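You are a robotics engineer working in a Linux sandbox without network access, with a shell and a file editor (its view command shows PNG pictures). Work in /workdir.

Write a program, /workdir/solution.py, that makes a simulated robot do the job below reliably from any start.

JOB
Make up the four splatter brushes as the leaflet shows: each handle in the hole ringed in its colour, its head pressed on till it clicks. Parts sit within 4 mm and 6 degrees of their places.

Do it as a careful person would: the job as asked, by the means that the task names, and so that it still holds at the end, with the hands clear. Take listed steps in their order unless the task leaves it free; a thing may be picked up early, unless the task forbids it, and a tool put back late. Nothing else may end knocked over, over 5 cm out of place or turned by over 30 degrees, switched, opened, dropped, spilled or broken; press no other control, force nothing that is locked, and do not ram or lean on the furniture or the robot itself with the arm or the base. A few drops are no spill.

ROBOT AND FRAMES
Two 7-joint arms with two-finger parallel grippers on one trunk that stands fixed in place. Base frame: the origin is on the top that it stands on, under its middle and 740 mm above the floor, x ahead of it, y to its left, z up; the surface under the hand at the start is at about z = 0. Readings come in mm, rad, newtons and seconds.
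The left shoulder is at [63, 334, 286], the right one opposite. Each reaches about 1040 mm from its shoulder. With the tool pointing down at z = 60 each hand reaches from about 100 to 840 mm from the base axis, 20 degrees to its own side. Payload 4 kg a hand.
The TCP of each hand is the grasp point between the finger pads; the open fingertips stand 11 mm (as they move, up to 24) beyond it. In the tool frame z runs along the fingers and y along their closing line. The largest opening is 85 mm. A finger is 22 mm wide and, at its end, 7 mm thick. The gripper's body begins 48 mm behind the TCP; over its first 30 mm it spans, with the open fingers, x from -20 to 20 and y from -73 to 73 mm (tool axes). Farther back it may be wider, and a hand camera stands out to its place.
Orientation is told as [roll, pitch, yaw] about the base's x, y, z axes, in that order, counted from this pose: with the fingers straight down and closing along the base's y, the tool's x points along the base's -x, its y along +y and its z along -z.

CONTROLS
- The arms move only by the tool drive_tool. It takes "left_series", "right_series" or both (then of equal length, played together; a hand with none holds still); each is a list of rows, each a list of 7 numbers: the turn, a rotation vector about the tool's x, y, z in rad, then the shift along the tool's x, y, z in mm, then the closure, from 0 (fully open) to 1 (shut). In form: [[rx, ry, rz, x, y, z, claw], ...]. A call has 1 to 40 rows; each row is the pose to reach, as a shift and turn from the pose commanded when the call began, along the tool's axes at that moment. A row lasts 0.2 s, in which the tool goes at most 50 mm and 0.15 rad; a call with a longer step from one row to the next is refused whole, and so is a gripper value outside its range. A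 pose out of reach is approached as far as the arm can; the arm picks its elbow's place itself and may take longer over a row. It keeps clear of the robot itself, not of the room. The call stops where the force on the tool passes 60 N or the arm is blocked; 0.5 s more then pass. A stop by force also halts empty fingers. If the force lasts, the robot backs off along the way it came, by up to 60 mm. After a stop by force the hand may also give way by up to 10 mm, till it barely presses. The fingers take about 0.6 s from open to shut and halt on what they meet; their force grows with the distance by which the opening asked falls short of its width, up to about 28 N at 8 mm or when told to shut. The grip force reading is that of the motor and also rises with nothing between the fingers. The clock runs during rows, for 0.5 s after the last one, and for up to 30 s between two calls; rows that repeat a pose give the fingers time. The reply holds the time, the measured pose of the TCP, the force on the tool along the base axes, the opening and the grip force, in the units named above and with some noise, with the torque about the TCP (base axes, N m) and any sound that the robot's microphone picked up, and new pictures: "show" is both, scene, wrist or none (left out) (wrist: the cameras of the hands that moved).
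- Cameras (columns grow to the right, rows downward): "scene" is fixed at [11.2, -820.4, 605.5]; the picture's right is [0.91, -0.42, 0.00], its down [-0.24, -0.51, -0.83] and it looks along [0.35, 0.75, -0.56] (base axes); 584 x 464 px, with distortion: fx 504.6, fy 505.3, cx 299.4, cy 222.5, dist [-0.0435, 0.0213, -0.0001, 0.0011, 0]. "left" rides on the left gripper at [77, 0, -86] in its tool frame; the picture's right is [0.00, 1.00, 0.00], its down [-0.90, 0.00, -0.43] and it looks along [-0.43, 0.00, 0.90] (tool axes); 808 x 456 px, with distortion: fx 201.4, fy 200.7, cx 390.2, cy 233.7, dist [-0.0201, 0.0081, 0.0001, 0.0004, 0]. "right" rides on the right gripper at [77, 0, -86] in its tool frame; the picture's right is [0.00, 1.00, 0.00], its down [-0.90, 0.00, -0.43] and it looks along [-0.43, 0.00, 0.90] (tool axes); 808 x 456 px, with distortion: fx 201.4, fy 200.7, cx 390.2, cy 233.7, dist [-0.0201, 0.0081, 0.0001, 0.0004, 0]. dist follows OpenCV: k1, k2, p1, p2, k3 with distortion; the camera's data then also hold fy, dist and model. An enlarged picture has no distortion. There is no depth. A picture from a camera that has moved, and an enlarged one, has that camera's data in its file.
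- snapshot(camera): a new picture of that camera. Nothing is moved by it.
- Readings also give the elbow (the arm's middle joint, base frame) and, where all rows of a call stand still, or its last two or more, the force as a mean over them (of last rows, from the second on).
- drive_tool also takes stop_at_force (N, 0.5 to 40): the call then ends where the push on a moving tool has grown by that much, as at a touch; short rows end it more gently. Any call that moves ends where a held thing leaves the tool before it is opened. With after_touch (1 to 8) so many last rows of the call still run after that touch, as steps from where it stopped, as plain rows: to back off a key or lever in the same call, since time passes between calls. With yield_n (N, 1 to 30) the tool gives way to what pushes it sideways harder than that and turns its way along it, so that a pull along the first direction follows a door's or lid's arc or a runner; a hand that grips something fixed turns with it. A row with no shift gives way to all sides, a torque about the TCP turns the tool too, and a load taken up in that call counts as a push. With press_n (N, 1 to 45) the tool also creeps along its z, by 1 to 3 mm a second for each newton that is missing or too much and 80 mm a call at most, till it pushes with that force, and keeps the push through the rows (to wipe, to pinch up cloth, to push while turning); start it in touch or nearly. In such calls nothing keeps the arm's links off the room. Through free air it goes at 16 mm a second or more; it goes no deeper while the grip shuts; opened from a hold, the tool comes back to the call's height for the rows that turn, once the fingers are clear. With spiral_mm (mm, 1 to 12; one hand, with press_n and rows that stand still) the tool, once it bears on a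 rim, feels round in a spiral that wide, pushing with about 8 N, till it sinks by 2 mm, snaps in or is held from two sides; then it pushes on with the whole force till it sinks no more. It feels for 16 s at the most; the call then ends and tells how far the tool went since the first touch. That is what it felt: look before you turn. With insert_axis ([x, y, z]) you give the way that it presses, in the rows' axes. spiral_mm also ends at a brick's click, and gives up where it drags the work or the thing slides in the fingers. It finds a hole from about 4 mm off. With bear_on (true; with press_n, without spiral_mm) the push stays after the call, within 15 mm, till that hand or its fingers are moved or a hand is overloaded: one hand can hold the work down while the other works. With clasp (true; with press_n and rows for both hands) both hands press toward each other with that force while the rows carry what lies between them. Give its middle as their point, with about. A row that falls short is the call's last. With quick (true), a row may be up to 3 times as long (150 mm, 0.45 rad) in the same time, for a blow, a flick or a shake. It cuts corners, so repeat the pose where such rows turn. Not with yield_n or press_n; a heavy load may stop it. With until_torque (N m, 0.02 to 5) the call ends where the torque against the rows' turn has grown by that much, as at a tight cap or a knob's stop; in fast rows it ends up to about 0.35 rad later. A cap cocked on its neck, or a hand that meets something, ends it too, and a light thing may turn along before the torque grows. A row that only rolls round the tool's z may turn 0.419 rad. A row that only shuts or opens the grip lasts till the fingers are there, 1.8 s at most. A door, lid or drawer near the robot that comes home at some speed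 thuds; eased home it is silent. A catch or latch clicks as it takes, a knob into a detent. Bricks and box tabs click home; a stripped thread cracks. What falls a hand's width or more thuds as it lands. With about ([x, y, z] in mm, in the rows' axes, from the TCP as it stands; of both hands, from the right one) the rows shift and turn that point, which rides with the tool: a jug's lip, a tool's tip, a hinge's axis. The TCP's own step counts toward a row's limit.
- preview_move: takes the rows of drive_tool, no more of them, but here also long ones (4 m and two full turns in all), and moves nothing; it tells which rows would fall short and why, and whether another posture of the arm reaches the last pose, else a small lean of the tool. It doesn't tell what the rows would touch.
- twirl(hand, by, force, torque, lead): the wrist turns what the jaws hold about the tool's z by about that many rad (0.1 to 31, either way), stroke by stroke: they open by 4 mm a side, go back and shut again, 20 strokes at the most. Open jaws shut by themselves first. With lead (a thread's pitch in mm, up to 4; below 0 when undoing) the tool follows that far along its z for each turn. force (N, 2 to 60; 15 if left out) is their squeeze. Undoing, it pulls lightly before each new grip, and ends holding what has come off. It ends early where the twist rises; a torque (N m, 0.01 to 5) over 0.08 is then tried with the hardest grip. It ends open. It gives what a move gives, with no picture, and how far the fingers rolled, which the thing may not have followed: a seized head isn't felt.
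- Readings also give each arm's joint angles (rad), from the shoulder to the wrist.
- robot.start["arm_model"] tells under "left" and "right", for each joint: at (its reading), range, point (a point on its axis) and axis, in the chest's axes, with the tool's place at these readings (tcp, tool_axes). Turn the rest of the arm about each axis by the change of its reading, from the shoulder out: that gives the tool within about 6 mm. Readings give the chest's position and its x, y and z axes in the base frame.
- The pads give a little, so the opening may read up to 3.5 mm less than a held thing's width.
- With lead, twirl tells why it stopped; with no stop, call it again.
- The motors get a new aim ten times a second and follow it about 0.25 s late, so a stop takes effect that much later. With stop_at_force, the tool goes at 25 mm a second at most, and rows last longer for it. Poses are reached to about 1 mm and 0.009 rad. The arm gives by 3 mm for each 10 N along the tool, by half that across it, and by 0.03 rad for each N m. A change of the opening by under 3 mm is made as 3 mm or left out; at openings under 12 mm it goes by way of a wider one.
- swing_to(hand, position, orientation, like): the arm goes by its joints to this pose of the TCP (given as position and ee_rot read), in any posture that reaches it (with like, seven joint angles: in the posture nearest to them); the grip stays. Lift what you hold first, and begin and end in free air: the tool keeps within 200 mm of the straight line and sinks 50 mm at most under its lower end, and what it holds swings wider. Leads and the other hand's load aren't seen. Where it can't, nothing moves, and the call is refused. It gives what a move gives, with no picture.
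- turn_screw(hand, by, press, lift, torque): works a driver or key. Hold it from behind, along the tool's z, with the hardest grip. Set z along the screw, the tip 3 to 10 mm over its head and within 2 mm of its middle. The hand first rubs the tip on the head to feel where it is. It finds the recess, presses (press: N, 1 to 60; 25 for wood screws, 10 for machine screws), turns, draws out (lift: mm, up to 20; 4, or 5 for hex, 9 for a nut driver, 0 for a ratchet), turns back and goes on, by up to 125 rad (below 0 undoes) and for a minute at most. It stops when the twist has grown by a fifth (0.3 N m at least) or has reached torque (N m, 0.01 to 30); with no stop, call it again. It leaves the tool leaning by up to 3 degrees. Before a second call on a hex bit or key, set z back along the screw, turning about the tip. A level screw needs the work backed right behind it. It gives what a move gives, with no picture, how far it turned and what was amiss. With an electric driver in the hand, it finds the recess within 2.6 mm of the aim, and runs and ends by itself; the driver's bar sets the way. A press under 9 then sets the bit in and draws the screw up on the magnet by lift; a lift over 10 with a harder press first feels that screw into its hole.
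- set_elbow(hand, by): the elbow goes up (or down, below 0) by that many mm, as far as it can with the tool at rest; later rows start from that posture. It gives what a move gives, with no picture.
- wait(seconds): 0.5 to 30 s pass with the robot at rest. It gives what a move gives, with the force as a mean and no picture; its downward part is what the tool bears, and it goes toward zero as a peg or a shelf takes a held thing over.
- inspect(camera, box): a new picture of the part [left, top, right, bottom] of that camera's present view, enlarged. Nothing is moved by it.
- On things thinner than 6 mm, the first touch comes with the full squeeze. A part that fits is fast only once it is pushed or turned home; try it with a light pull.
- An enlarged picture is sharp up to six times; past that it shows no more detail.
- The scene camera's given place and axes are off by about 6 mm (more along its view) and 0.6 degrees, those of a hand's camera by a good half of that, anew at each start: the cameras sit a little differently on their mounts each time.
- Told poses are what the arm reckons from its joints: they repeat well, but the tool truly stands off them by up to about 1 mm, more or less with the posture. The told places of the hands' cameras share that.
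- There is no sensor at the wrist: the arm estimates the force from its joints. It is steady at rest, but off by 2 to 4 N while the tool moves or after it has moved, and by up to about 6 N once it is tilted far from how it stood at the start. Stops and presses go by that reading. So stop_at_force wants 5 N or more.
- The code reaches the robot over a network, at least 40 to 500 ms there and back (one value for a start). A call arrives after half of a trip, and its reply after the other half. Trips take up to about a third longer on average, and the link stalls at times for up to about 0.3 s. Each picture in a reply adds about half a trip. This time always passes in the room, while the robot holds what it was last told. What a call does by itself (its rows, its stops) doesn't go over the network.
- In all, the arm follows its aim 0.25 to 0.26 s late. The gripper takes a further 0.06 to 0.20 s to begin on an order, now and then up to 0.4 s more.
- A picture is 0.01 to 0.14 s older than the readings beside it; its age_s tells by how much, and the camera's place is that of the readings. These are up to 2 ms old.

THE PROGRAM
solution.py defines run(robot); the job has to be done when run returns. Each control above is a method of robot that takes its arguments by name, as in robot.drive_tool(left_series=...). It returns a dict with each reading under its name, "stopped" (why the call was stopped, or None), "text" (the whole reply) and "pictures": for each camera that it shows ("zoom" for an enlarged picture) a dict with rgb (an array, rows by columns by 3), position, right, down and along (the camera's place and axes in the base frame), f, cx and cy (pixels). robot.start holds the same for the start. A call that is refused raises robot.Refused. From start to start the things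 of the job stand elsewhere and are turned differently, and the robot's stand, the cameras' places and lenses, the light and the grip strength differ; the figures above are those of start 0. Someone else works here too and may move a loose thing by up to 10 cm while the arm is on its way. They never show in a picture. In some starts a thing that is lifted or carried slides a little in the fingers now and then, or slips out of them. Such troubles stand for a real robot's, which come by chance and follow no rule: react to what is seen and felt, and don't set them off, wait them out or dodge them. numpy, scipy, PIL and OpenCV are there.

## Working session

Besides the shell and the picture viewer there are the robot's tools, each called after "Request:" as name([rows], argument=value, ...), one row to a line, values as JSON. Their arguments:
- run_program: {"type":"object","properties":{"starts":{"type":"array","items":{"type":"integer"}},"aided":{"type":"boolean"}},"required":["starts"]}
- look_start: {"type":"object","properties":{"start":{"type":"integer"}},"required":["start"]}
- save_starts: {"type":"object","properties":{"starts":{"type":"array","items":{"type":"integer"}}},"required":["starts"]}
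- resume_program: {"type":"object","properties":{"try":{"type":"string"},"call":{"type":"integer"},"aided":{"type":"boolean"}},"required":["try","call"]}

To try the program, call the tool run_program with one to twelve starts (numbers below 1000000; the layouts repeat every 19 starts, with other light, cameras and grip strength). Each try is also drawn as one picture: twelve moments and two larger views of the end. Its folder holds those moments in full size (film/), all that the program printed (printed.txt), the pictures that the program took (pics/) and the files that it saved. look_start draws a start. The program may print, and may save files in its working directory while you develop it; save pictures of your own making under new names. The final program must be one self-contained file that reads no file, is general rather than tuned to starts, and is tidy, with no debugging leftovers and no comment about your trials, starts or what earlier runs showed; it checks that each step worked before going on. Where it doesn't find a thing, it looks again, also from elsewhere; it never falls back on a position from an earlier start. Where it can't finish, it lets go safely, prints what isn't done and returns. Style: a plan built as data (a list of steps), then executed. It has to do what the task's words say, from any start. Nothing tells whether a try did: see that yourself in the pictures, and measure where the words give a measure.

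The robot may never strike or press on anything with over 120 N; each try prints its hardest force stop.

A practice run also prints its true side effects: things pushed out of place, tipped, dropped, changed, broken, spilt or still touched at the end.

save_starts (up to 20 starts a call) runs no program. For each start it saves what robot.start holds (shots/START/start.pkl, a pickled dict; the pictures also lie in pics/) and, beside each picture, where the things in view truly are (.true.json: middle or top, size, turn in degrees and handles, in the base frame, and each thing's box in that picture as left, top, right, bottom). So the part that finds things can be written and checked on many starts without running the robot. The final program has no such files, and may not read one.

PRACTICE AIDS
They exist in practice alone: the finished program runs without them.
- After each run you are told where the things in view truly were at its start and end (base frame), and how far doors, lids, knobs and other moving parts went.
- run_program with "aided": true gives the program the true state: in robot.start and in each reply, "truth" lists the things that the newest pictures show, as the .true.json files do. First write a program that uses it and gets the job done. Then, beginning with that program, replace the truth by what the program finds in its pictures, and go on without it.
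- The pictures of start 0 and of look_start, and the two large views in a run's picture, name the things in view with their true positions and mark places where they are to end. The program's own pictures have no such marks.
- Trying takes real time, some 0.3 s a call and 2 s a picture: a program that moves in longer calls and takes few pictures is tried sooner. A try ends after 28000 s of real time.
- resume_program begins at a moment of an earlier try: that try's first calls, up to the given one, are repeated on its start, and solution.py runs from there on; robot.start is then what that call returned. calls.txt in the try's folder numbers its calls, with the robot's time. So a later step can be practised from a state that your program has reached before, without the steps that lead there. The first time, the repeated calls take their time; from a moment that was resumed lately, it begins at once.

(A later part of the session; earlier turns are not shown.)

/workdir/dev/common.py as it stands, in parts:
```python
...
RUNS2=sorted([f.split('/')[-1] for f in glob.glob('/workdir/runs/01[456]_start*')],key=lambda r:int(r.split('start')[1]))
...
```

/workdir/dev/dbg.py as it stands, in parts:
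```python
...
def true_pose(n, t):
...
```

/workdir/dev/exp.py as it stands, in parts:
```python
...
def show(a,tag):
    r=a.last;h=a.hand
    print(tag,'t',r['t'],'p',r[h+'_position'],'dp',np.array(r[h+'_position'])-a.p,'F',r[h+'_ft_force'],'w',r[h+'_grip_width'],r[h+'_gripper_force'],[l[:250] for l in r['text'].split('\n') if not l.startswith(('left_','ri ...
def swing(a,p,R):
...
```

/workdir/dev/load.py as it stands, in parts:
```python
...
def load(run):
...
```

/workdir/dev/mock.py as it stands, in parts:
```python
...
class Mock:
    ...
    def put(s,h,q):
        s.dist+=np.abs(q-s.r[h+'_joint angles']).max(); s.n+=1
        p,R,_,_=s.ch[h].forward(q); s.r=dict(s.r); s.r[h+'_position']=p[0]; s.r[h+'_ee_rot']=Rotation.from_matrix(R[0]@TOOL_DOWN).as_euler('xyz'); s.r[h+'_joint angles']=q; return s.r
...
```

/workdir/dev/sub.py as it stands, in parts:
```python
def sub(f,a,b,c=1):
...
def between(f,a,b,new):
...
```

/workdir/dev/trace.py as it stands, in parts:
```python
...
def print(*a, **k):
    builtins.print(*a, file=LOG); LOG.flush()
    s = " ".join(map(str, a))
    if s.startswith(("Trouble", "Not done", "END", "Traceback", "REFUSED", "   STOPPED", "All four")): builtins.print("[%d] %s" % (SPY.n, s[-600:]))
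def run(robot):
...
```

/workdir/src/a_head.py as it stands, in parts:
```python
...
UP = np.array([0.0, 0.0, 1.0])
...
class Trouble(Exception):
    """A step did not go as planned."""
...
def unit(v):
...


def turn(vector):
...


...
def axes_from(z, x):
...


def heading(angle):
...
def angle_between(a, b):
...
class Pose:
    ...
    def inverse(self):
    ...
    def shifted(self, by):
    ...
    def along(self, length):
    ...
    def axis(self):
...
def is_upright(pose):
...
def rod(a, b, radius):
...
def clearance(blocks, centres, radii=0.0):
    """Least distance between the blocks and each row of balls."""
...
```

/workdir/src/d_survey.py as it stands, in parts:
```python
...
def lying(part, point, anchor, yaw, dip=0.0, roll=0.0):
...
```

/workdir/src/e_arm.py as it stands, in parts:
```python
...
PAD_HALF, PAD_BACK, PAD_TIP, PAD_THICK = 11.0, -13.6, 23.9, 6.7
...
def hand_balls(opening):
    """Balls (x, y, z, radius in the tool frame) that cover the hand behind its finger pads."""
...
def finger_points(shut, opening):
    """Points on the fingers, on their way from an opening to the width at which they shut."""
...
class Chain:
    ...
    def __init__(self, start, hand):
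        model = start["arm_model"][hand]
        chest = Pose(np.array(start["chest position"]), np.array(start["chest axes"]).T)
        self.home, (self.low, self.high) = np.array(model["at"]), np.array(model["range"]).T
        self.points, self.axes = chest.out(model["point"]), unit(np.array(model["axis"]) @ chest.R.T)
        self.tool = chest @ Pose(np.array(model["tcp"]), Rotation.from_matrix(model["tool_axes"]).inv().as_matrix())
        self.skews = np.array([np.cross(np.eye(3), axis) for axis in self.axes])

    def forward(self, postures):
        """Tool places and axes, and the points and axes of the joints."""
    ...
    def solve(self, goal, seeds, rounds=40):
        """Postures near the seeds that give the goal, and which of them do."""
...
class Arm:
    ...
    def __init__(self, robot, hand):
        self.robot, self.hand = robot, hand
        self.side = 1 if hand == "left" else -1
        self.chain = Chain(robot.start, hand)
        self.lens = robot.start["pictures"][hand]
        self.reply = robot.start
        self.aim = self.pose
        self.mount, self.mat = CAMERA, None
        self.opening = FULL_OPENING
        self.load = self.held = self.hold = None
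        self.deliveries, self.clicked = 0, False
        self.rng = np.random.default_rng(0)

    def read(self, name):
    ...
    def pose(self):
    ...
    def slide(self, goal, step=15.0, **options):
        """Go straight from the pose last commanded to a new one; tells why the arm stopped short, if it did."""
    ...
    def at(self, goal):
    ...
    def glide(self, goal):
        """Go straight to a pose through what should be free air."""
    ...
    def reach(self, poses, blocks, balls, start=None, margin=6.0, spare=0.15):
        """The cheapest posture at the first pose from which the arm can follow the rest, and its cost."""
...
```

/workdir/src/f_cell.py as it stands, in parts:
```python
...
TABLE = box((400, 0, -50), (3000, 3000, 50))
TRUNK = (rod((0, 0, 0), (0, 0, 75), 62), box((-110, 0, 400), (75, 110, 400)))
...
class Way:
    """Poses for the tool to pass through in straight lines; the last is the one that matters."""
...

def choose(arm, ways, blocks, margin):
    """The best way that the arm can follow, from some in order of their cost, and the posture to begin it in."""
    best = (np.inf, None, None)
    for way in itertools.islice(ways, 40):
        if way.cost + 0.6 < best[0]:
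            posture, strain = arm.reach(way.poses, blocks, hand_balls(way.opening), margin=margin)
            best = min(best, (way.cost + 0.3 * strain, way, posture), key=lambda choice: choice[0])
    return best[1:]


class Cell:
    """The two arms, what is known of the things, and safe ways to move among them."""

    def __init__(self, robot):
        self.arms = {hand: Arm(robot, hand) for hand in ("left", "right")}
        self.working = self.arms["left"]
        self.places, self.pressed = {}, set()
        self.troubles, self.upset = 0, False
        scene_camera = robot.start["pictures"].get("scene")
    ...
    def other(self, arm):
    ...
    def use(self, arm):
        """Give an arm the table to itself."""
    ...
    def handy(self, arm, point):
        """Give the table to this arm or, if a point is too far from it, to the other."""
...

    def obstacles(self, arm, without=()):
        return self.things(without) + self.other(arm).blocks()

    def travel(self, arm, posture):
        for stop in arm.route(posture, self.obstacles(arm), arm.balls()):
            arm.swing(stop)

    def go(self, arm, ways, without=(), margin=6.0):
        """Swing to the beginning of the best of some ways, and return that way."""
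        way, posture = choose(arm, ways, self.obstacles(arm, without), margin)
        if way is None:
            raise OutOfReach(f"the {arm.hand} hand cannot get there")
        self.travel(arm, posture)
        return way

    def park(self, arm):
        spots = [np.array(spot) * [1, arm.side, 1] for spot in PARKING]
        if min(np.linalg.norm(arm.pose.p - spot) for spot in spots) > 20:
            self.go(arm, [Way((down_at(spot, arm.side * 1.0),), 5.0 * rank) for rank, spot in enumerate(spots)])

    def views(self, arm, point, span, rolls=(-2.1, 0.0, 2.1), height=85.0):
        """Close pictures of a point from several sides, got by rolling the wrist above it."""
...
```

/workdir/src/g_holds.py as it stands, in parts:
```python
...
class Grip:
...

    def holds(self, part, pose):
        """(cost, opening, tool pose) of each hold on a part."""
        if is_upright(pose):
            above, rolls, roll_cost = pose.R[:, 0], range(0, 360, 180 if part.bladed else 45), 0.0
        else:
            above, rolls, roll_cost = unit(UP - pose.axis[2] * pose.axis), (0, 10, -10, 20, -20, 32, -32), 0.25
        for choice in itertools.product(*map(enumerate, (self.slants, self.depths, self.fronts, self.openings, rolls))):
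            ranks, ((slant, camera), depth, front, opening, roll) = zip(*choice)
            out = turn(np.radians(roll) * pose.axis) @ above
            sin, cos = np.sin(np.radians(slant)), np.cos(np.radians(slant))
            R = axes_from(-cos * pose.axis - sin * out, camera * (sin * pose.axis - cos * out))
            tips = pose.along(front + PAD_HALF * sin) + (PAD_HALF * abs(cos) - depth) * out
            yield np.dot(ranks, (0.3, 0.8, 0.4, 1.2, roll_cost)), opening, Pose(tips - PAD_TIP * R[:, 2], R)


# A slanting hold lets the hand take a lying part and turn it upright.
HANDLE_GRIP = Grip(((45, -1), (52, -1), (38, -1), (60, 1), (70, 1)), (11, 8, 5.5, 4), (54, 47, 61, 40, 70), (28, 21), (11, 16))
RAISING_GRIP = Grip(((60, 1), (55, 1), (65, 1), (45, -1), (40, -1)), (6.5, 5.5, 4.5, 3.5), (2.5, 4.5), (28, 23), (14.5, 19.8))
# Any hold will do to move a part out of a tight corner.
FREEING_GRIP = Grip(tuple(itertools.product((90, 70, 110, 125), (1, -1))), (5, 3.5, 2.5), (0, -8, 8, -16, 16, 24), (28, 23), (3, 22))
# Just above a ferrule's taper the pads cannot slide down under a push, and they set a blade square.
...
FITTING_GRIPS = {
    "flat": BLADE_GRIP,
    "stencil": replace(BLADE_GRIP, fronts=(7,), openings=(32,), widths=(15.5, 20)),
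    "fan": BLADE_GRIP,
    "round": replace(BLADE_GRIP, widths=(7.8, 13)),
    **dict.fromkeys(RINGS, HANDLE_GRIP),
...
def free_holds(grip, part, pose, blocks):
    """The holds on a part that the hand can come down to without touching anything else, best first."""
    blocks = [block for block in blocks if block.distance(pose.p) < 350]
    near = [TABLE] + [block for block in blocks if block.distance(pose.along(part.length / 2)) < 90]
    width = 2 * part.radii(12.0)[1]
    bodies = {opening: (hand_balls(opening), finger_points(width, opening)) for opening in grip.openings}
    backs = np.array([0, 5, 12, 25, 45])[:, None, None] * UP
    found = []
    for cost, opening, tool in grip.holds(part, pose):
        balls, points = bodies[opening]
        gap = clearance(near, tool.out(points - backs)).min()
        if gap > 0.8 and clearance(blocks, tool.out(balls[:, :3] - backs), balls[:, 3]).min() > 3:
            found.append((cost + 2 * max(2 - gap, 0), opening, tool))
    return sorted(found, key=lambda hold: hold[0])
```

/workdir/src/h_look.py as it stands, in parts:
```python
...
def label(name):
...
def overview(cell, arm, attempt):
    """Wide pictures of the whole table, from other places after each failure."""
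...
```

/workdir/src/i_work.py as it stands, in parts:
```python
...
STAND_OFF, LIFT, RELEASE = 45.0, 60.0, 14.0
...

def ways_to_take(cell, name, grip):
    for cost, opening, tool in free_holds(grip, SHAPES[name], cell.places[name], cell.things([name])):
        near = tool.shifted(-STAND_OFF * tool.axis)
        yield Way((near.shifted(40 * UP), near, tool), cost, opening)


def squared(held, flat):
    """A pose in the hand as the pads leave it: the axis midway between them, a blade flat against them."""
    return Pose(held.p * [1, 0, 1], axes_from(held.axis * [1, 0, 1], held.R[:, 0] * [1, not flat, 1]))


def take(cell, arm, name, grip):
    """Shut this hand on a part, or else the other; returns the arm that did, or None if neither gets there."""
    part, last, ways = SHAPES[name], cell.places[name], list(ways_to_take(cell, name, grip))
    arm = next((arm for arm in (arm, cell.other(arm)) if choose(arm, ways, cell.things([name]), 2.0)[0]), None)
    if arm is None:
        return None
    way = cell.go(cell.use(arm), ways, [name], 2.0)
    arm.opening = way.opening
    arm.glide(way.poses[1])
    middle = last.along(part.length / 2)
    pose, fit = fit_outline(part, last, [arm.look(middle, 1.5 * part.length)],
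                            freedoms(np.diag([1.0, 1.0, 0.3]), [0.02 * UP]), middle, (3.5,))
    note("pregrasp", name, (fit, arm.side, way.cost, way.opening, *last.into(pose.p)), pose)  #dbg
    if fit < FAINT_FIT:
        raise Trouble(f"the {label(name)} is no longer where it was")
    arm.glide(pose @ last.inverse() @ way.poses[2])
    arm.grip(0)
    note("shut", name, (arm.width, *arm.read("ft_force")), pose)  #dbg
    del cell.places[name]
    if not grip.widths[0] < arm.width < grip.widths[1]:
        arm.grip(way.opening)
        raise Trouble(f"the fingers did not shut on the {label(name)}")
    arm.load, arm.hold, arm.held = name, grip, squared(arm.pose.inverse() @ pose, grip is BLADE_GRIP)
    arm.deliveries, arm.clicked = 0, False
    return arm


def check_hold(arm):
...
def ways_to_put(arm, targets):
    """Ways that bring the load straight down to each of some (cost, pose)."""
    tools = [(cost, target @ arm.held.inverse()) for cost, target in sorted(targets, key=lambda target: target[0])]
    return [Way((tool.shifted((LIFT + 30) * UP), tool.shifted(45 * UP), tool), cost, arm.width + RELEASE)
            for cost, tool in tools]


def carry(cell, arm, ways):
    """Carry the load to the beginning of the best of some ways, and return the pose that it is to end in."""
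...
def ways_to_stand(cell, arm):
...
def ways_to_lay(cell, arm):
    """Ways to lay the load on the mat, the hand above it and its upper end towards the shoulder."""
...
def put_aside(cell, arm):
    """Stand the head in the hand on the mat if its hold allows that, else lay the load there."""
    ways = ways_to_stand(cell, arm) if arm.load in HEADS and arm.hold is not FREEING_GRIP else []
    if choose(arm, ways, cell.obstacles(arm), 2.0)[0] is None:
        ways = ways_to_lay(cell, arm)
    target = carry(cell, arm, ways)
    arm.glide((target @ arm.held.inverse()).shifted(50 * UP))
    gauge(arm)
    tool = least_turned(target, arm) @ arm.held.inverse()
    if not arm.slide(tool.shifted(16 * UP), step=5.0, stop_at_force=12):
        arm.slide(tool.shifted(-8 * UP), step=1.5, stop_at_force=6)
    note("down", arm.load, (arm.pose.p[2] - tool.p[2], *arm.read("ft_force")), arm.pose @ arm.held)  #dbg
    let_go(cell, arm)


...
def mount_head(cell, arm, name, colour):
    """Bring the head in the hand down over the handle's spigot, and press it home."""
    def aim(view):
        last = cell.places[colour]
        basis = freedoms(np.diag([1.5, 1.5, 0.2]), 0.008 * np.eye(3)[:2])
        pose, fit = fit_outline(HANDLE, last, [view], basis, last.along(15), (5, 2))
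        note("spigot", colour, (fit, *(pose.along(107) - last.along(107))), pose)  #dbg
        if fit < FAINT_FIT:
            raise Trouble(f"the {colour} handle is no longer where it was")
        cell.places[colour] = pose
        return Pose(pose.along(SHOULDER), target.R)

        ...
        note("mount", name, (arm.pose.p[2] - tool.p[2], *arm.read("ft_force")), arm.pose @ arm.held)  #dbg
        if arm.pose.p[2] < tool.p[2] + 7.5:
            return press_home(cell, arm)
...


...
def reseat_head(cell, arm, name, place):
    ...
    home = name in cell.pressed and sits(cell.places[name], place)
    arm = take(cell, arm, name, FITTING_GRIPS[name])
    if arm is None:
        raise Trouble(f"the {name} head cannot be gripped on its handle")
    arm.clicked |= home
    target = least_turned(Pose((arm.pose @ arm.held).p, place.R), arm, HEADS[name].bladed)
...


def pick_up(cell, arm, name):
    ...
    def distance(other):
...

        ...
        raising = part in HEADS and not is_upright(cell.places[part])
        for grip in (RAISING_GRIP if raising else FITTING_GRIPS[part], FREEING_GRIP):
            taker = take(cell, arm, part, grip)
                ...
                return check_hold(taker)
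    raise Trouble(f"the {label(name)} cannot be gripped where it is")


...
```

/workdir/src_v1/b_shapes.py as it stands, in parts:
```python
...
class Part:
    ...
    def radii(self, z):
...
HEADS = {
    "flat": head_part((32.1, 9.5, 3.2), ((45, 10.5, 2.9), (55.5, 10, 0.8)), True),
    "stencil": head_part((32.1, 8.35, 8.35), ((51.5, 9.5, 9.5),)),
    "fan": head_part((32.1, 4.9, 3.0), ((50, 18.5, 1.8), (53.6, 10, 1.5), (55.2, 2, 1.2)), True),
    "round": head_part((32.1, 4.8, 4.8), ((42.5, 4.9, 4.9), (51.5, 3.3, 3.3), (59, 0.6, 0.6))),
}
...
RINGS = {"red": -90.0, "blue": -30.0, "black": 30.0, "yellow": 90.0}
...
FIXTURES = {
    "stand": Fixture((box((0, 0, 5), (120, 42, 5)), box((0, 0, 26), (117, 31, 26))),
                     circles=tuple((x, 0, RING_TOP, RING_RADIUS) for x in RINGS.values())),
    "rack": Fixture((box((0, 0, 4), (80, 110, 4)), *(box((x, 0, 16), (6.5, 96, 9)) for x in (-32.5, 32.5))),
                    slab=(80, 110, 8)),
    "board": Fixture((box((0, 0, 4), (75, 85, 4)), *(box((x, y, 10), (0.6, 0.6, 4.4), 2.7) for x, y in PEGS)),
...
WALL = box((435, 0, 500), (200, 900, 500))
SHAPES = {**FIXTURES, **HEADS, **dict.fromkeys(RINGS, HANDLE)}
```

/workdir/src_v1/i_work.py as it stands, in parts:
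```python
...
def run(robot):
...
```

```bash
cd /workdir && head -12 runs/030_start1/calls.txt | cut -c1-300; grep -h "REFUSED" runs/0*/log.txt runs/0*/printed.txt | sed -e 's/.*position/pos/' | sort -u | cut -c1-260; cat dev/common.py dev/t14.py; python - <<'EOF'
import pickle,numpy as np
s=pickle.load(open('/workdir/shots/0/start.pkl','rb'))
print(np.round(s['arm_model']['right']['range'],2).T)
EOF
```

```text
1 0.9 s drive_tool
2 1.9 s drive_tool
3 5.4 s swing_to
4 9.7 s swing_to
5 9.9 s inspect
6 12.3 s swing_to
7 14.4 s swing_to
8 14.8 s inspect
9 20.5 s swing_to
10 20.8 s inspect
11 28.0 s swing_to
12 28.4 s inspect
pos': array([ 281.75, -249.42,  207.68]), 'orientation': array([0.6 , 0.46, 2.72]), 'like': array([ 0.95,  0.5 , -0.2 ,  1.86, -0.91,  0.15,  0.33])} from [ 0.79  0.53 -0.19  2.   -1.48 -0.35  0.22] [466.7, -80.9, 159.0]
pos': array([ 582.31, -384.14,   88.47]), 'orientation': array([ 0.48,  0.15, -1.84]), 'like': array([-0.35,  0.6 , -0.28,  2.07,  1.7 ,  0.08, -0.26])} from [ 0.05  0.65 -0.66  2.32  1.49  1.01  0.39] [440.1, -311.7, 95.8]
pos': array([ 582.58, -412.55,  127.21]), 'orientation': array([ 0.5 ,  0.36, -1.97]), 'like': array([-0.71,  0.59, -0.54,  2.08,  1.38,  0.  ,  0.03])} from [-0.56  0.67 -0.72  2.13  1.41  0.73 -0.15] [494.5, -437.1, 82.4]
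pos': array([186.88, 380.53, 114.59]), 'orientation': array([-0.22,  0.64, -2.08]), 'like': array([ 1.34,  0.81, -0.07,  1.54,  0.17,  0.13, -0.39])} from [ 1.31  0.64  0.11  1.51  0.23  0.34 -0.04] [324.5, 321.6, 206.0]
pos': array([186.88, 380.53, 114.59]), 'orientation': array([-0.22,  0.64, -2.08]), 'like': array([ 1.34,  0.81, -0.07,  1.54,  0.17,  0.13, -0.39])} from [1.27 0.48 0.28 1.49 0.27 0.55 0.34] [443.0, 217.9, 305.3]
pos': array([187.15, 380.31, 114.4 ]), 'orientation': array([-0.22,  0.64, -2.07]), 'like': array([ 1.28,  0.82, -0.17,  1.53,  0.57,  0.15, -0.75])} from [ 1.25  0.65  0.02  1.51  0.58  0.36 -0.34] [348.8, 316.8, 205.9]
pos': array([187.15, 380.31, 114.4 ]), 'orientation': array([-0.22,  0.64, -2.07]), 'like': array([ 1.28,  0.82, -0.17,  1.53,  0.57,  0.15, -0.75])} from [1.21 0.49 0.2  1.49 0.58 0.56 0.07] [478.8, 202.8, 312.1]
pos': array([189.24, 387.04, 114.3 ]), 'orientation': array([-0.22,  0.64, -2.08]), 'like': array([ 1.28,  0.83, -0.17,  1.5 ,  0.52,  0.16, -0.7 ])} from [ 1.27  0.67  0.04  1.49  0.52  0.37 -0.29] [347.9, 321.9, 204.1]
pos': array([189.24, 387.04, 114.3 ]), 'orientation': array([-0.22,  0.64, -2.08]), 'like': array([ 1.28,  0.83, -0.17,  1.5 ,  0.52,  0.16, -0.7 ])} from [1.24 0.5  0.24 1.48 0.53 0.57 0.11] [476.7, 208.4, 311.1]
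pos': array([189.63, 386.02, 114.47]), 'orientation': array([-0.22,  0.66, -2.08]), 'like': array([ 1.31,  0.82, -0.11,  1.53,  0.47,  0.12, -0.68])} from [ 1.28  0.66  0.08  1.51  0.47  0.33 -0.27] [348.2, 322.4, 205.7]
pos': array([189.63, 386.02, 114.47]), 'orientation': array([-0.22,  0.66, -2.08]), 'like': array([ 1.31,  0.82, -0.11,  1.53,  0.47,  0.12, -0.68])} from [1.26 0.5  0.29 1.49 0.47 0.53 0.14] [475.7, 209.3, 310.7]
pos': array([189.67, 386.1 , 114.06]), 'orientation': array([-0.22,  0.65, -2.08]), 'like': array([ 1.31,  0.82, -0.11,  1.52,  0.43,  0.12, -0.64])} from [ 1.3   0.65  0.09  1.51  0.45  0.34 -0.24] [339.8, 323.7, 208.3]
pos': array([189.67, 386.1 , 114.06]), 'orientation': array([-0.22,  0.65, -2.08]), 'like': array([ 1.31,  0.82, -0.11,  1.52,  0.43,  0.12, -0.64])} from [1.28 0.48 0.28 1.49 0.47 0.55 0.15] [464.1, 213.9, 316.4]
pos': array([306.68, -27.83, 181.52]), 'orientation': array([ 0.  , -0.79,  0.39]), 'like': array([1.48, 0.59, 0.02, 1.82, 0.82, 1.16, 0.78])} from [ 1.06  0.72  0.43  2.1   0.56  0.84 -2.51] [381.0, 281.8, 97.0]
pos': array([529.89, -94.61, 100.99]), 'orientation': array([ 0.55,  0.33, -1.17]), 'like': array([ 0.2 ,  0.59, -0.08,  2.11,  1.29, -0.33,  0.27])} from [ 0.56  0.3  -0.13  2.13  0.85  0.48  0.72] [465.0, -133.1, 178.4]
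pos': array([545.95, 238.99, 811.97]), 'orientation': array([ 1.88, -0.75, -0.99]), 'like': array([ 1.32,  0.37,  0.69,  1.05,  1.31, -0.07,  0.78])} from [ 1.3   0.46  0.65  0.95  1.67 -0.5   0.36] [437.7, 359.2, 742.5]
pos': array([601.48, 175.75, 813.6 ]), 'orientation': array([ 1.9 , -0.85, -1.13]), 'like': array([ 1.36,  0.4 ,  0.99,  1.08,  1.43, -0.19,  0.63])} from [ 1.28  0.55  1.02  0.94  1.89 -0.82  0.03] [549.0, 278.6, 628.6]
pos': array([646.94, -16.24, 768.89]), 'orientation': array([ 1.62, -0.78, -1.46]), 'like': array([1.45, 0.25, 0.96, 1.21, 0.97, 0.44, 1.23])} from [ 1.33  0.38  0.92  1.07  1.45 -0.16  0.65] [601.7, 175.8, 813.7]
import sys,glob,time; sys.path.insert(0,'/workdir/dev')
from load import *; from mont import mont
exec(''.join(open(f).read() for f in sorted(glob.glob('/workdir/src/*.py'))))
np.set_printoptions(precision=2,suppress=True,linewidth=170)
def rot_of(rpy): return Rotation.from_euler('xyz',rpy).as_matrix()@TOOL_DOWN
def told(p):
    tool=Pose(np.array(p['tcp']),rot_of(p['rpy']))
    return View(p,Pose(np.array(p['position']),Rotation.from_matrix(np.array([p['right'],p['down'],p['along']]).T).as_matrix()),tool)
def draw(view,shape,pose,col=(0,0,255),crop=None,im=None,usable=None):
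    if im is None: im=view.rgb[:,:,::-1].astype('u1').copy()
    loc,_=shape.outline(pose.into(view.camera.p),1.0); P=pose.out(loc)
    P=P[view.shows(P)]
    for u in view.project(P): cv2.circle(im,(int(u[0]*16+.5),int(u[1]*16+.5)),14,col,-1,cv2.LINE_AA,4)
    if crop:
        c=view.project(pose.along(shape.length/2)); im=cv2.getRectSubPix(im,(crop,crop),(float(int(c[0])),float(int(c[1]))))
    return im
def load2(run):
    D=load(run)
    for p in D['pics']: p['view']=View(p,Pose(*p['camera']),Pose(*p['tool']),[b.at(Pose(*p['tool'])) for b in finger_blocks(p.get('w',85))])
    return D
def bgr(v): return v.rgb[:,:,::-1].astype('u1').copy()
RUNS2=sorted([f.split('/')[-1] for f in glob.glob('/workdir/runs/01[456]_start*')],key=lambda r:int(r.split('start')[1]))
exec(open('/workdir/dev/dbg.py').read())
import gc
def loadc(r):
    gc.collect()
    D=load2(r); C={}
    for k in (0,1): C.update(pickle.load(open(f'/workdir/dev/cal{k}.pk','rb')))
    for p in D['pics']: p['view'].camera=p['view'].tool@Pose(*C[r,p['hand']][:2])
    D['mat']={h:Chart([p['view'] for p in D['pics'] if p['tag']=='survey' and p['hand']==h],np.arange(70,660,3.),np.arange(-620,560,3.)).mat for h in('left','right')}
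    D['V']=lambda tag,hand=None:[p['view'] for p in D['pics'] if p['tag']==tag and hand in(None,p['hand'])]
    return D
exec(open("/workdir/dev/mock.py").read())
H={}
for k in (0,1): H.update(pickle.load(open(f'/workdir/dev/heads{k}.pk','rb')))
def world(i):
    m=Mock(i); cell=Cell(m); T={}; truths(m.start,T)
    T=pickle.load(open(glob.glob(f'/workdir/runs/{RUNS2[i]}/**/data.pkl',recursive=True)[0],'rb'))['truth']
    cell.places={n:true_pose(n,t) for n,t in T.items() if n in SHAPES}
    for n in HEADS: cell.places[n]=Pose(*H[RUNS2[i],n][:2])
    return m,cell,T
if __name__=='__main__':
  for i in range(19):
    m,cell,T=world(i); R=cell.arms['right']; cell.park(cell.arms['left']); out='%2d'%i
    for n in HEADS:
        t0=time.time(); p=cell.places[n]
        hs=free_holds(RAISING_GRIP,HEADS[n],p,cell.things([n])); t1=time.time()-t0
        k=None
        for j,(c,o,tool) in enumerate(hs[:40]):
            R.opening=o
            q,cost=R.reach([tool.shifted(-60*tool.axis),tool],cell.obstacles(R,[n,'board'])[1:],R.balls()[:-4],margin=2)
            if q is not None: k=j; break
        out+=' | %s %3d'%(n[:3],len(hs))+(' #%d c%.1f ik%.1f'%(k,hs[k][0],cost) if k is not None else ' NONE')
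    print(out,'%.1fs'%t1,flush=True)
[[-3.05 -2.2  -3.05  0.03 -3.05 -2.04 -3.05]
 [ 3.05  2.2   3.05  2.53  3.05  2.04  3.05]]
```

```bash
cd /workdir && python - <<'EOF'
exec(open('/workdir/dev/sub.py').read())
sub('src/e_arm.py', '''        self.points, self.axes = chest.out''', '''        self.low[5] = 0.13  # the wrist stays bent: swings are refused where it is straight
        self.points, self.axes = chest.out''')
sub('src/e_arm.py', "        self.deliveries, self.clicked = 0, False\n", "        self.deliveries, self.clicked = 0, False\n        self.parked = []\n")
between('src/f_cell.py', "def choose(", "class Cell:", '''def choose(arm, ways, blocks, margin, limit=np.inf):
    """The cheapest way under a limit that the arm can follow: its cost, the way and the posture to begin it in."""
    best = (limit, None, None)
    for way in sorted(ways, key=lambda way: way.cost):
        if way.cost + 0.6 < best[0]:
            posture, strain = arm.reach(way.poses, blocks, hand_balls(way.opening), margin=margin)
            best = min(best, (way.cost + 0.3 * strain, way, posture), key=lambda choice: choice[0])
    return best


''')
between('src/f_cell.py', "    def obstacles(self", "    def travel(", '''    def obstacles(self, arm):
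        return self.things() + self.other(arm).blocks()

''')
sub('src/f_cell.py', "def go(self, arm, ways, without=(), margin=6.0):", "def go(self, arm, ways, margin=6.0):")
sub('src/f_cell.py', "way, posture = choose(arm, ways, self.obstacles(arm, without), margin)", "_, way, posture = choose(arm, ways, self.obstacles(arm), margin)")
sub('src/f_cell.py', "for rank, spot in enumerate(spots)])\n", "for rank, spot in enumerate(spots)])\n        arm.parked = arm.blocks()\n")

between('src/g_holds.py', "    def holds(self, part, pose):", "# A slanting hold", '''    def holds(self, part, pose):
        """For each way that the hand can be turned to a part: (cost, opening, tool pose) of its holds, cheapest first."""
        if is_upright(pose):
            above, rolls, roll_cost = pose.R[:, 0], range(0, 360, 180 if part.bladed else 45), 0.0
        else:
            above, rolls, roll_cost = unit(UP - pose.axis[2] * pose.axis), (0, 10, -10, 20, -20, 32, -32), 0.25
        for (i, (slant, camera)), (j, roll) in itertools.product(enumerate(self.slants), enumerate(rolls)):
            out = turn(np.radians(roll) * pose.axis) @ above
            sin, cos = np.sin(np.radians(slant)), np.cos(np.radians(slant))
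            R = axes_from(-cos * pose.axis - sin * out, camera * (sin * pose.axis - cos * out))
            holds = []
            for choice in itertools.product(*map(enumerate, (self.depths, self.fronts, self.openings))):
                ranks, (depth, front, opening) = zip(*choice)
                tips = pose.along(front + PAD_HALF * sin) + (PAD_HALF * abs(cos) - depth) * out
                cost = 0.3 * i + roll_cost * j + np.dot(ranks, (0.8, 0.4, 1.2))
                holds.append((cost, opening, Pose(tips - PAD_TIP * R[:, 2], R)))
            yield sorted(holds, key=lambda hold: hold[0])


''')
between('src/g_holds.py', '''    """The holds on a part that the hand can come down to''', None, '''    """For each way to turn the hand, the best hold that it can come down to without touching anything else."""
    blocks = [block for block in blocks if block.distance(pose.p) < 350]
    near = [TABLE] + [block for block in blocks if block.distance(pose.along(part.length / 2)) < 90]
    width = 2 * part.radii(12.0)[1]
    bodies = {opening: (hand_balls(opening), finger_points(width, opening)) for opening in grip.openings}
    backs = np.array([0, 5, 12, 25, 45])[:, None, None] * UP
    for holds in grip.holds(part, pose):
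        best = (np.inf,)
        for cost, opening, tool in itertools.takewhile(lambda hold: hold[0] < best[0], holds):
            balls, points = bodies[opening]
            gap = clearance(near, tool.out(points - backs)).min()
            if gap > 0.8 and clearance(blocks, tool.out(balls[:, :3] - backs), balls[:, 3]).min() > 3:
                best = min(best, (cost + 2 * max(2 - gap, 0), opening, tool), key=lambda hold: hold[0])
        if best[0] < np.inf:
            yield best
''')
sub('src/g_holds.py', "((45, -1), (52, -1), (38, -1), (60, 1), (70, 1))", "((45, -1), (52, -1), (38, -1), (60, -1))")

between('src/i_work.py', "def ways_to_take(", "def squared(", '''def best_take(cell, arm, name, grips):
    """The cheapest way to take a part in one of these grips, earlier grips and this arm being preferred."""
    things, best = cell.things([name]), (np.inf, None)
    for rank, grip in enumerate(grips):
        if 5 * rank + 1 > best[0]:
            break
        holds = list(free_holds(grip, SHAPES[name], cell.places[name], things))
        for taker, extra in ((arm, 5 * rank), (cell.other(arm), 5 * rank + 2.5)):
            ways = [Way((near.shifted(40 * UP), near, tool), cost + extra, opening)
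                    for cost, opening, tool in holds for near in [tool.shifted(-STAND_OFF * tool.axis)]]
            cost, way, posture = choose(taker, ways, things + cell.other(taker).parked, 2.0, best[0])
            if way is not None:
                best = (cost, (taker, grip, way, posture))
    return best[1]


''')
between('src/i_work.py', "def take(cell", "    arm.opening = way.opening", '''def take(cell, name, arm, grip, way, posture):
    """Come down on a part, aim once more by a close picture and shut the fingers on it."""
    part, last = SHAPES[name], cell.places[name]
    cell.travel(cell.use(arm), posture)
''')
sub('src/i_work.py', "(fit, arm.side, way.cost, way.opening,", "(fit, arm.side, way.cost, np.degrees(angle_between(-way.poses[2].axis, last.axis)),")
sub('src/i_work.py', "for cost, target in sorted(targets, key=lambda target: target[0])]", "for cost, target in targets]")
between('src/i_work.py', "    ways = ways_to_stand(cell, arm) if", "    arm.glide((target @ arm.held.inverse()).shifted(50", '''    standing = ways_to_stand(cell, arm) if arm.load in HEADS and arm.hold is not FREEING_GRIP else []
    target = carry(cell, arm, standing + [replace(way, cost=way.cost + 20) for way in ways_to_lay(cell, arm)])
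''')
between('src/i_work.py', "    arm = take(cell, arm, name, FITTING_GRIPS[name])", "    arm.clicked |= home", '''    choice = best_take(cell, arm, name, [FITTING_GRIPS[name]])
    if choice is None:
        raise Trouble(f"the {name} head cannot be gripped on its handle")
    arm = take(cell, name, *choice)
''')
between('src/i_work.py', "        for grip in (RAISING_GRIP if raising", "    raise Trouble(f\"the {label(name)} cannot be gripped where it is", '''        choice = best_take(cell, arm, part, [RAISING_GRIP if raising else FITTING_GRIPS[part], FREEING_GRIP])
        if choice is not None:
            arm = take(cell, part, *choice)
            cell.pressed.discard(part)
            arm.glide(arm.pose.shifted(LIFT * UP))
            return check_hold(arm)
''')
sub('src/i_work.py', "tool.p[2] + 7.5", "tool.p[2] + 9")
EOF
cat > dev/sim.py <<'EOF'
"""Whole plan on kinematics alone, with perfect sight. usage: sim.py seedbase starts..."""
exec(open("/workdir/dev/mock.py").read())
H={}
for k in (0,1): H.update(pickle.load(open(f'/workdir/dev/heads{k}.pk','rb')))
import os
if not os.path.exists('/workdir/dev/worlds.pk'):
    W={}
    for i in range(19):
        T=pickle.load(open(glob.glob(f'/workdir/runs/{RUNS2[i]}/**/data.pkl',recursive=True)[0],'rb'))['truth']
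        W[i]={n:true_pose(n,t) for n,t in T.items() if n in SHAPES}
        for n in HEADS: W[i][n]=Pose(*H[RUNS2[i],n][:2])
        W[i]={n:(p.p,p.R) for n,p in W[i].items()}
    pickle.dump(W,open('/workdir/dev/worlds.pk','wb'))
W=pickle.load(open('/workdir/dev/worlds.pk','rb'))
OUT=[]; WORLD={}; STATE={}
def note(tag,name,values,pose):
    if tag=='pregrasp': OUT.append("%s%s%.0f/%.1f"%(name[:3],'L' if values[1]>0 else 'R',values[3],values[2]))
def spy(r): return r
class M(Mock):
    low=1e9; high=0
    def put(s,h,q):
        r=Mock.put(s,h,q); r['stopped']=None; r['text']='heard: snap' if STATE.get('press') else ''; return r
    def swing_to(s,hand,position,orientation,like):
        if STATE['cell'].arms[hand].load: s.high=max(s.high,position[2])
        s.swings=getattr(s,'swings',0)+1
        return s.put(hand,np.array(like))
    def drive_tool(s,**k):
        for h in ('left','right'):
            if h+'_series' in k:
                q=np.array(s.r[h+'_joint angles'])[None]; p,R,_,_=s.ch[h].forward(q); P=Pose(p[0],R[0]); ch=s.ch[h]
                for row in k[h+'_series']: q,ok=ch.solve(P@Pose(np.array(row[3:6]),turn(row[:3])),q)
                if not ok[0]: OUT.append('(short)')
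                s.put(h,q[0]); c=k[h+'_series'][-1][6]; s.r[h+'_grip_width']=85*(1-c) if c<1 else STATE['w']
        return s.r
def fit_outline(shape,pose,*a,**k): return pose,0.5
def shaken_fit(part,pose,views): return pose,0.5
def gauge(arm): return 1
def find_fixtures(cell,arm,views): cell.places.update({n:WORLD[n] for n in FIXTURES})
def true_mount(views,mount,stand): return mount,stand
def survey(cell,arm,attempt=0):
    overview(cell,arm,attempt); cell.places.update({n:WORLD[n] for n in RINGS if n!=arm.load})
def examine_handle(cell,arm,colour,spot): cell.views(arm,spot,140,rolls=(-1.,1.)); cell.places[colour]=WORLD[colour]
def examine_spot(cell,arm,spot):
    cell.views(arm,spot,100); n=min(HEADS,key=lambda n:np.linalg.norm(WORLD[n].along(16)-spot)); cell.places[n]=WORLD[n]
def search_heads(cell,arm,chart,name):
    for n in HEADS:
        if n not in cell.places: examine_spot(cell,cell.handy(arm,WORLD[n].p),WORLD[n].along(16))
_take,_let_go,_press,_Cell,_mount=take,let_go,press_home,Cell,mount_head
def take(cell,name,arm,grip,way,posture):
    STATE['w']=np.mean(grip.widths); return _take(cell,name,arm,grip,way,posture)
def let_go(cell,arm):
    n=arm.load; p=arm.pose@arm.held
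    z=(0 if p.p[2]<10 else 20.5 if n in RINGS else 115.5) if is_upright(p) else (6.7 if n in RINGS else 9.5)
    arm.slide(arm.pose.shifted((z-p.p[2])*UP)); _let_go(cell,arm); WORLD[n]=cell.places[n]
    if z<10: OUT[-1]+='^' if z==0 else '_'
def press_home(cell,arm): arm.clicked=True; _press(cell,arm)
def Cell(robot): STATE['cell']=_Cell(robot); return STATE['cell']
import builtins
def print(*a):
    if not a[0].startswith(('All four','Not done: check')): OUT.append('\n      '+a[0][-75:])
def scatter(rng):
    for n in (*RINGS,*HEADS):
        if rng.random()<0.5:
            for _ in range(100):
                c=WORLD[n].along(30)+rng.uniform(0,200)*heading(rng.uniform(0,6.3)); c[2]=7.5
                P=lying(SHAPES[n],c,30,rng.uniform(0,6.3),0.0 if n in RINGS else 0.1)
                bl=[b for m,p in WORLD.items() if m!=n for b in SHAPES[m].blocks(p)]+[WALL.at(WORLD['leaflet']),*TRUNK]+[rod((63,y,0),(63,y,200),60) for y in(-334,334)]
                if c[0]>110 and clearance(bl,SHAPES[n].balls(P)[:,:3])>14: WORLD[n]=P; break
if __name__=='__main__':
  seed=int(sys.argv[1])
  for i in map(int,sys.argv[2:]):
    t0=time.time(); OUT.clear(); WORLD.update({n:Pose(*p) for n,p in W[i].items()}); m=M(i)
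    if seed: scatter(np.random.default_rng(seed+i))
    run(m); builtins.print('%2d'%i,' '.join(OUT),'| sw%d hi%.0f %.0fs'%(m.swings,m.high,time.time()-t0),flush=True)
EOF
cd dev && (OMP_NUM_THREADS=1 python sim.py 0 0 1 2 3 4 5 6 7 8 9 > /tmp/a.txt 2>&1 & OMP_NUM_THREADS=1 python sim.py 0 10 11 12 13 14 15 16 17 18 > /tmp/b.txt 2>&1; wait; cat /tmp/a.txt /tmp/b.txt | cut -c1-260)
```

```text
Traceback (most recent call last):
  File "/workdir/dev/sim.py", line 74, in <module>
    run(m); builtins.print('%2d'%i,' '.join(OUT),'| sw%d hi%.0f %.0fs'%(m.swings,m.high,time.time()-t0),flush=True)
    ~~~^^^
  File "<string>", line 1636, in run
NameError: name 'spy' is not defined. Did you mean: 'Spy'?
Traceback (most recent call last):
  File "/workdir/dev/sim.py", line 74, in <module>
    run(m); builtins.print('%2d'%i,' '.join(OUT),'| sw%d hi%.0f %.0fs'%(m.swings,m.high,time.time()-t0),flush=True)
    ~~~^^^
  File "<string>", line 1636, in run
NameError: name 'spy' is not defined. Did you mean: 'Spy'?
```

```bash
cd /workdir; ls; ls dev src; wc -l src/*.py; cat dev/build.sh; cat dev/sim.py
```

```text
dev
old
pics
runs
shots
solution.py
src
src_v1
start0
view
dev:
base.py
build.sh
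cal.pkl
cal0.pk
cal1.pk
cal1.py
cal1t.py
cal2.py
cal2t.py
calT.pkl
collect.py
common.py
dbg.py
exp.py
fit0.pkl
fit1.pkl
heads0.pk
heads1.pk
kin.py
load.py
m1.py
mock.py
mont.py
ov.py
ov2.py
res.py
sim.py
sub.py
t1.py
t10.py
t11.py
t12.py
t13.py
t14.py
t15.py
t16.py
t17.py
t18.py
t19.py
t2.py
t20.py
t3.py
t4.py
t5.py
t6.py
t7.py
t8.py
t9.py
trace.py
worlds.pk
x1.py

src:
a_head.py
b_shapes.py
c_fit.py
d_survey.py
e_arm.py
f_cell.py
g_holds.py
h_look.py
i_work.py
j_plan.py
  140 src/a_head.py
  119 src/b_shapes.py
  183 src/c_fit.py
  155 src/d_survey.py
  262 src/e_arm.py
  115 src/f_cell.py
   70 src/g_holds.py
  197 src/h_look.py
  286 src/i_work.py
  116 src/j_plan.py
 1643 total
#!/bin/bash
# usage: build.sh [extra files appended]
cd /workdir && cat src/*.py "$@" > solution.py && python -c "import ast;ast.parse(open('solution.py').read())" && wc -l solution.py
"""Whole plan on kinematics alone, with perfect sight. usage: sim.py seedbase starts..."""
exec(open("/workdir/dev/mock.py").read())
H={}
for k in (0,1): H.update(pickle.load(open(f'/workdir/dev/heads{k}.pk','rb')))
import os
if not os.path.exists('/workdir/dev/worlds.pk'):
    W={}
    for i in range(19):
        T=pickle.load(open(glob.glob(f'/workdir/runs/{RUNS2[i]}/**/data.pkl',recursive=True)[0],'rb'))['truth']
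        W[i]={n:true_pose(n,t) for n,t in T.items() if n in SHAPES}
        for n in HEADS: W[i][n]=Pose(*H[RUNS2[i],n][:2])
        W[i]={n:(p.p,p.R) for n,p in W[i].items()}
    pickle.dump(W,open('/workdir/dev/worlds.pk','wb'))
W=pickle.load(open('/workdir/dev/worlds.pk','rb'))
OUT=[]; WORLD={}; STATE={}
def note(tag,name,values,pose):
    if tag=='pregrasp': OUT.append("%s%s%.0f/%.1f"%(name[:3],'L' if values[1]>0 else 'R',values[3],values[2]))
def spy(r): return r
class M(Mock):
    low=1e9; high=0
    def put(s,h,q):
        r=Mock.put(s,h,q); r['stopped']=None; r['text']='heard: snap' if STATE.get('press') else ''; return r
    def swing_to(s,hand,position,orientation,like):
        if STATE['cell'].arms[hand].load: s.high=max(s.high,position[2])
        s.swings=getattr(s,'swings',0)+1
        return s.put(hand,np.array(like))
    def drive_tool(s,**k):
        for h in ('left','right'):
            if h+'_series' in k:
                q=np.array(s.r[h+'_joint angles'])[None]; p,R,_,_=s.ch[h].forward(q); P=Pose(p[0],R[0]); ch=s.ch[h]
                for row in k[h+'_series']: q,ok=ch.solve(P@Pose(np.array(row[3:6]),turn(row[:3])),q)
                if not ok[0]: OUT.append('(short)')
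                s.put(h,q[0]); c=k[h+'_series'][-1][6]; s.r[h+'_grip_width']=85*(1-c) if c<1 else STATE['w']
        return s.r
def fit_outline(shape,pose,*a,**k): return pose,0.5
def shaken_fit(part,pose,views): return pose,0.5
def gauge(arm): return 1
def find_fixtures(cell,arm,views): cell.places.update({n:WORLD[n] for n in FIXTURES})
def true_mount(views,mount,stand): return mount,stand
def survey(cell,arm,attempt=0):
    overview(cell,arm,attempt); cell.places.update({n:WORLD[n] for n in RINGS if n!=arm.load})
def examine_handle(cell,arm,colour,spot): cell.views(arm,spot,140,rolls=(-1.,1.)); cell.places[colour]=WORLD[colour]
def examine_spot(cell,arm,spot):
    cell.views(arm,spot,100); n=min(HEADS,key=lambda n:np.linalg.norm(WORLD[n].along(16)-spot)); cell.places[n]=WORLD[n]
def search_heads(cell,arm,chart,name):
    for n in HEADS:
        if n not in cell.places: examine_spot(cell,cell.handy(arm,WORLD[n].p),WORLD[n].along(16))
_take,_let_go,_press,_Cell,_mount=take,let_go,press_home,Cell,mount_head
def take(cell,name,arm,grip,way,posture):
    STATE['w']=np.mean(grip.widths); return _take(cell,name,arm,grip,way,posture)
def let_go(cell,arm):
    n=arm.load; p=arm.pose@arm.held
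    z=(0 if p.p[2]<10 else 20.5 if n in RINGS else 115.5) if is_upright(p) else (6.7 if n in RINGS else 9.5)
    arm.slide(arm.pose.shifted((z-p.p[2])*UP)); _let_go(cell,arm); WORLD[n]=cell.places[n]
    if z<10: OUT[-1]+='^' if z==0 else '_'
def press_home(cell,arm): arm.clicked=True; _press(cell,arm)
def Cell(robot): STATE['cell']=_Cell(robot); return STATE['cell']
import builtins
def print(*a):
    if not a[0].startswith(('All four','Not done: check')): OUT.append('\n      '+a[0][-75:])
def scatter(rng):
    for n in (*RINGS,*HEADS):
        if rng.random()<0.5:
            for _ in range(100):
                c=WORLD[n].along(30)+rng.uniform(0,200)*heading(rng.uniform(0,6.3)); c[2]=7.5
                P=lying(SHAPES[n],c,30,rng.uniform(0,6.3),0.0 if n in RINGS else 0.1)
                bl=[b for m,p in WORLD.items() if m!=n for b in SHAPES[m].blocks(p)]+[WALL.at(WORLD['leaflet']),*TRUNK]+[rod((63,y,0),(63,y,200),60) for y in(-334,334)]
                if c[0]>110 and clearance(bl,SHAPES[n].balls(P)[:,:3])>14: WORLD[n]=P; break
if __name__=='__main__':
  seed=int(sys.argv[1])
  for i in map(int,sys.argv[2:]):
    t0=time.time(); OUT.clear(); WORLD.update({n:Pose(*p) for n,p in W[i].items()}); m=M(i)
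    if seed: scatter(np.random.default_rng(seed+i))
    run(m); builtins.print('%2d'%i,' '.join(OUT),'| sw%d hi%.0f %.0fs'%(m.swings,m.high,time.time()-t0),flush=True)
```

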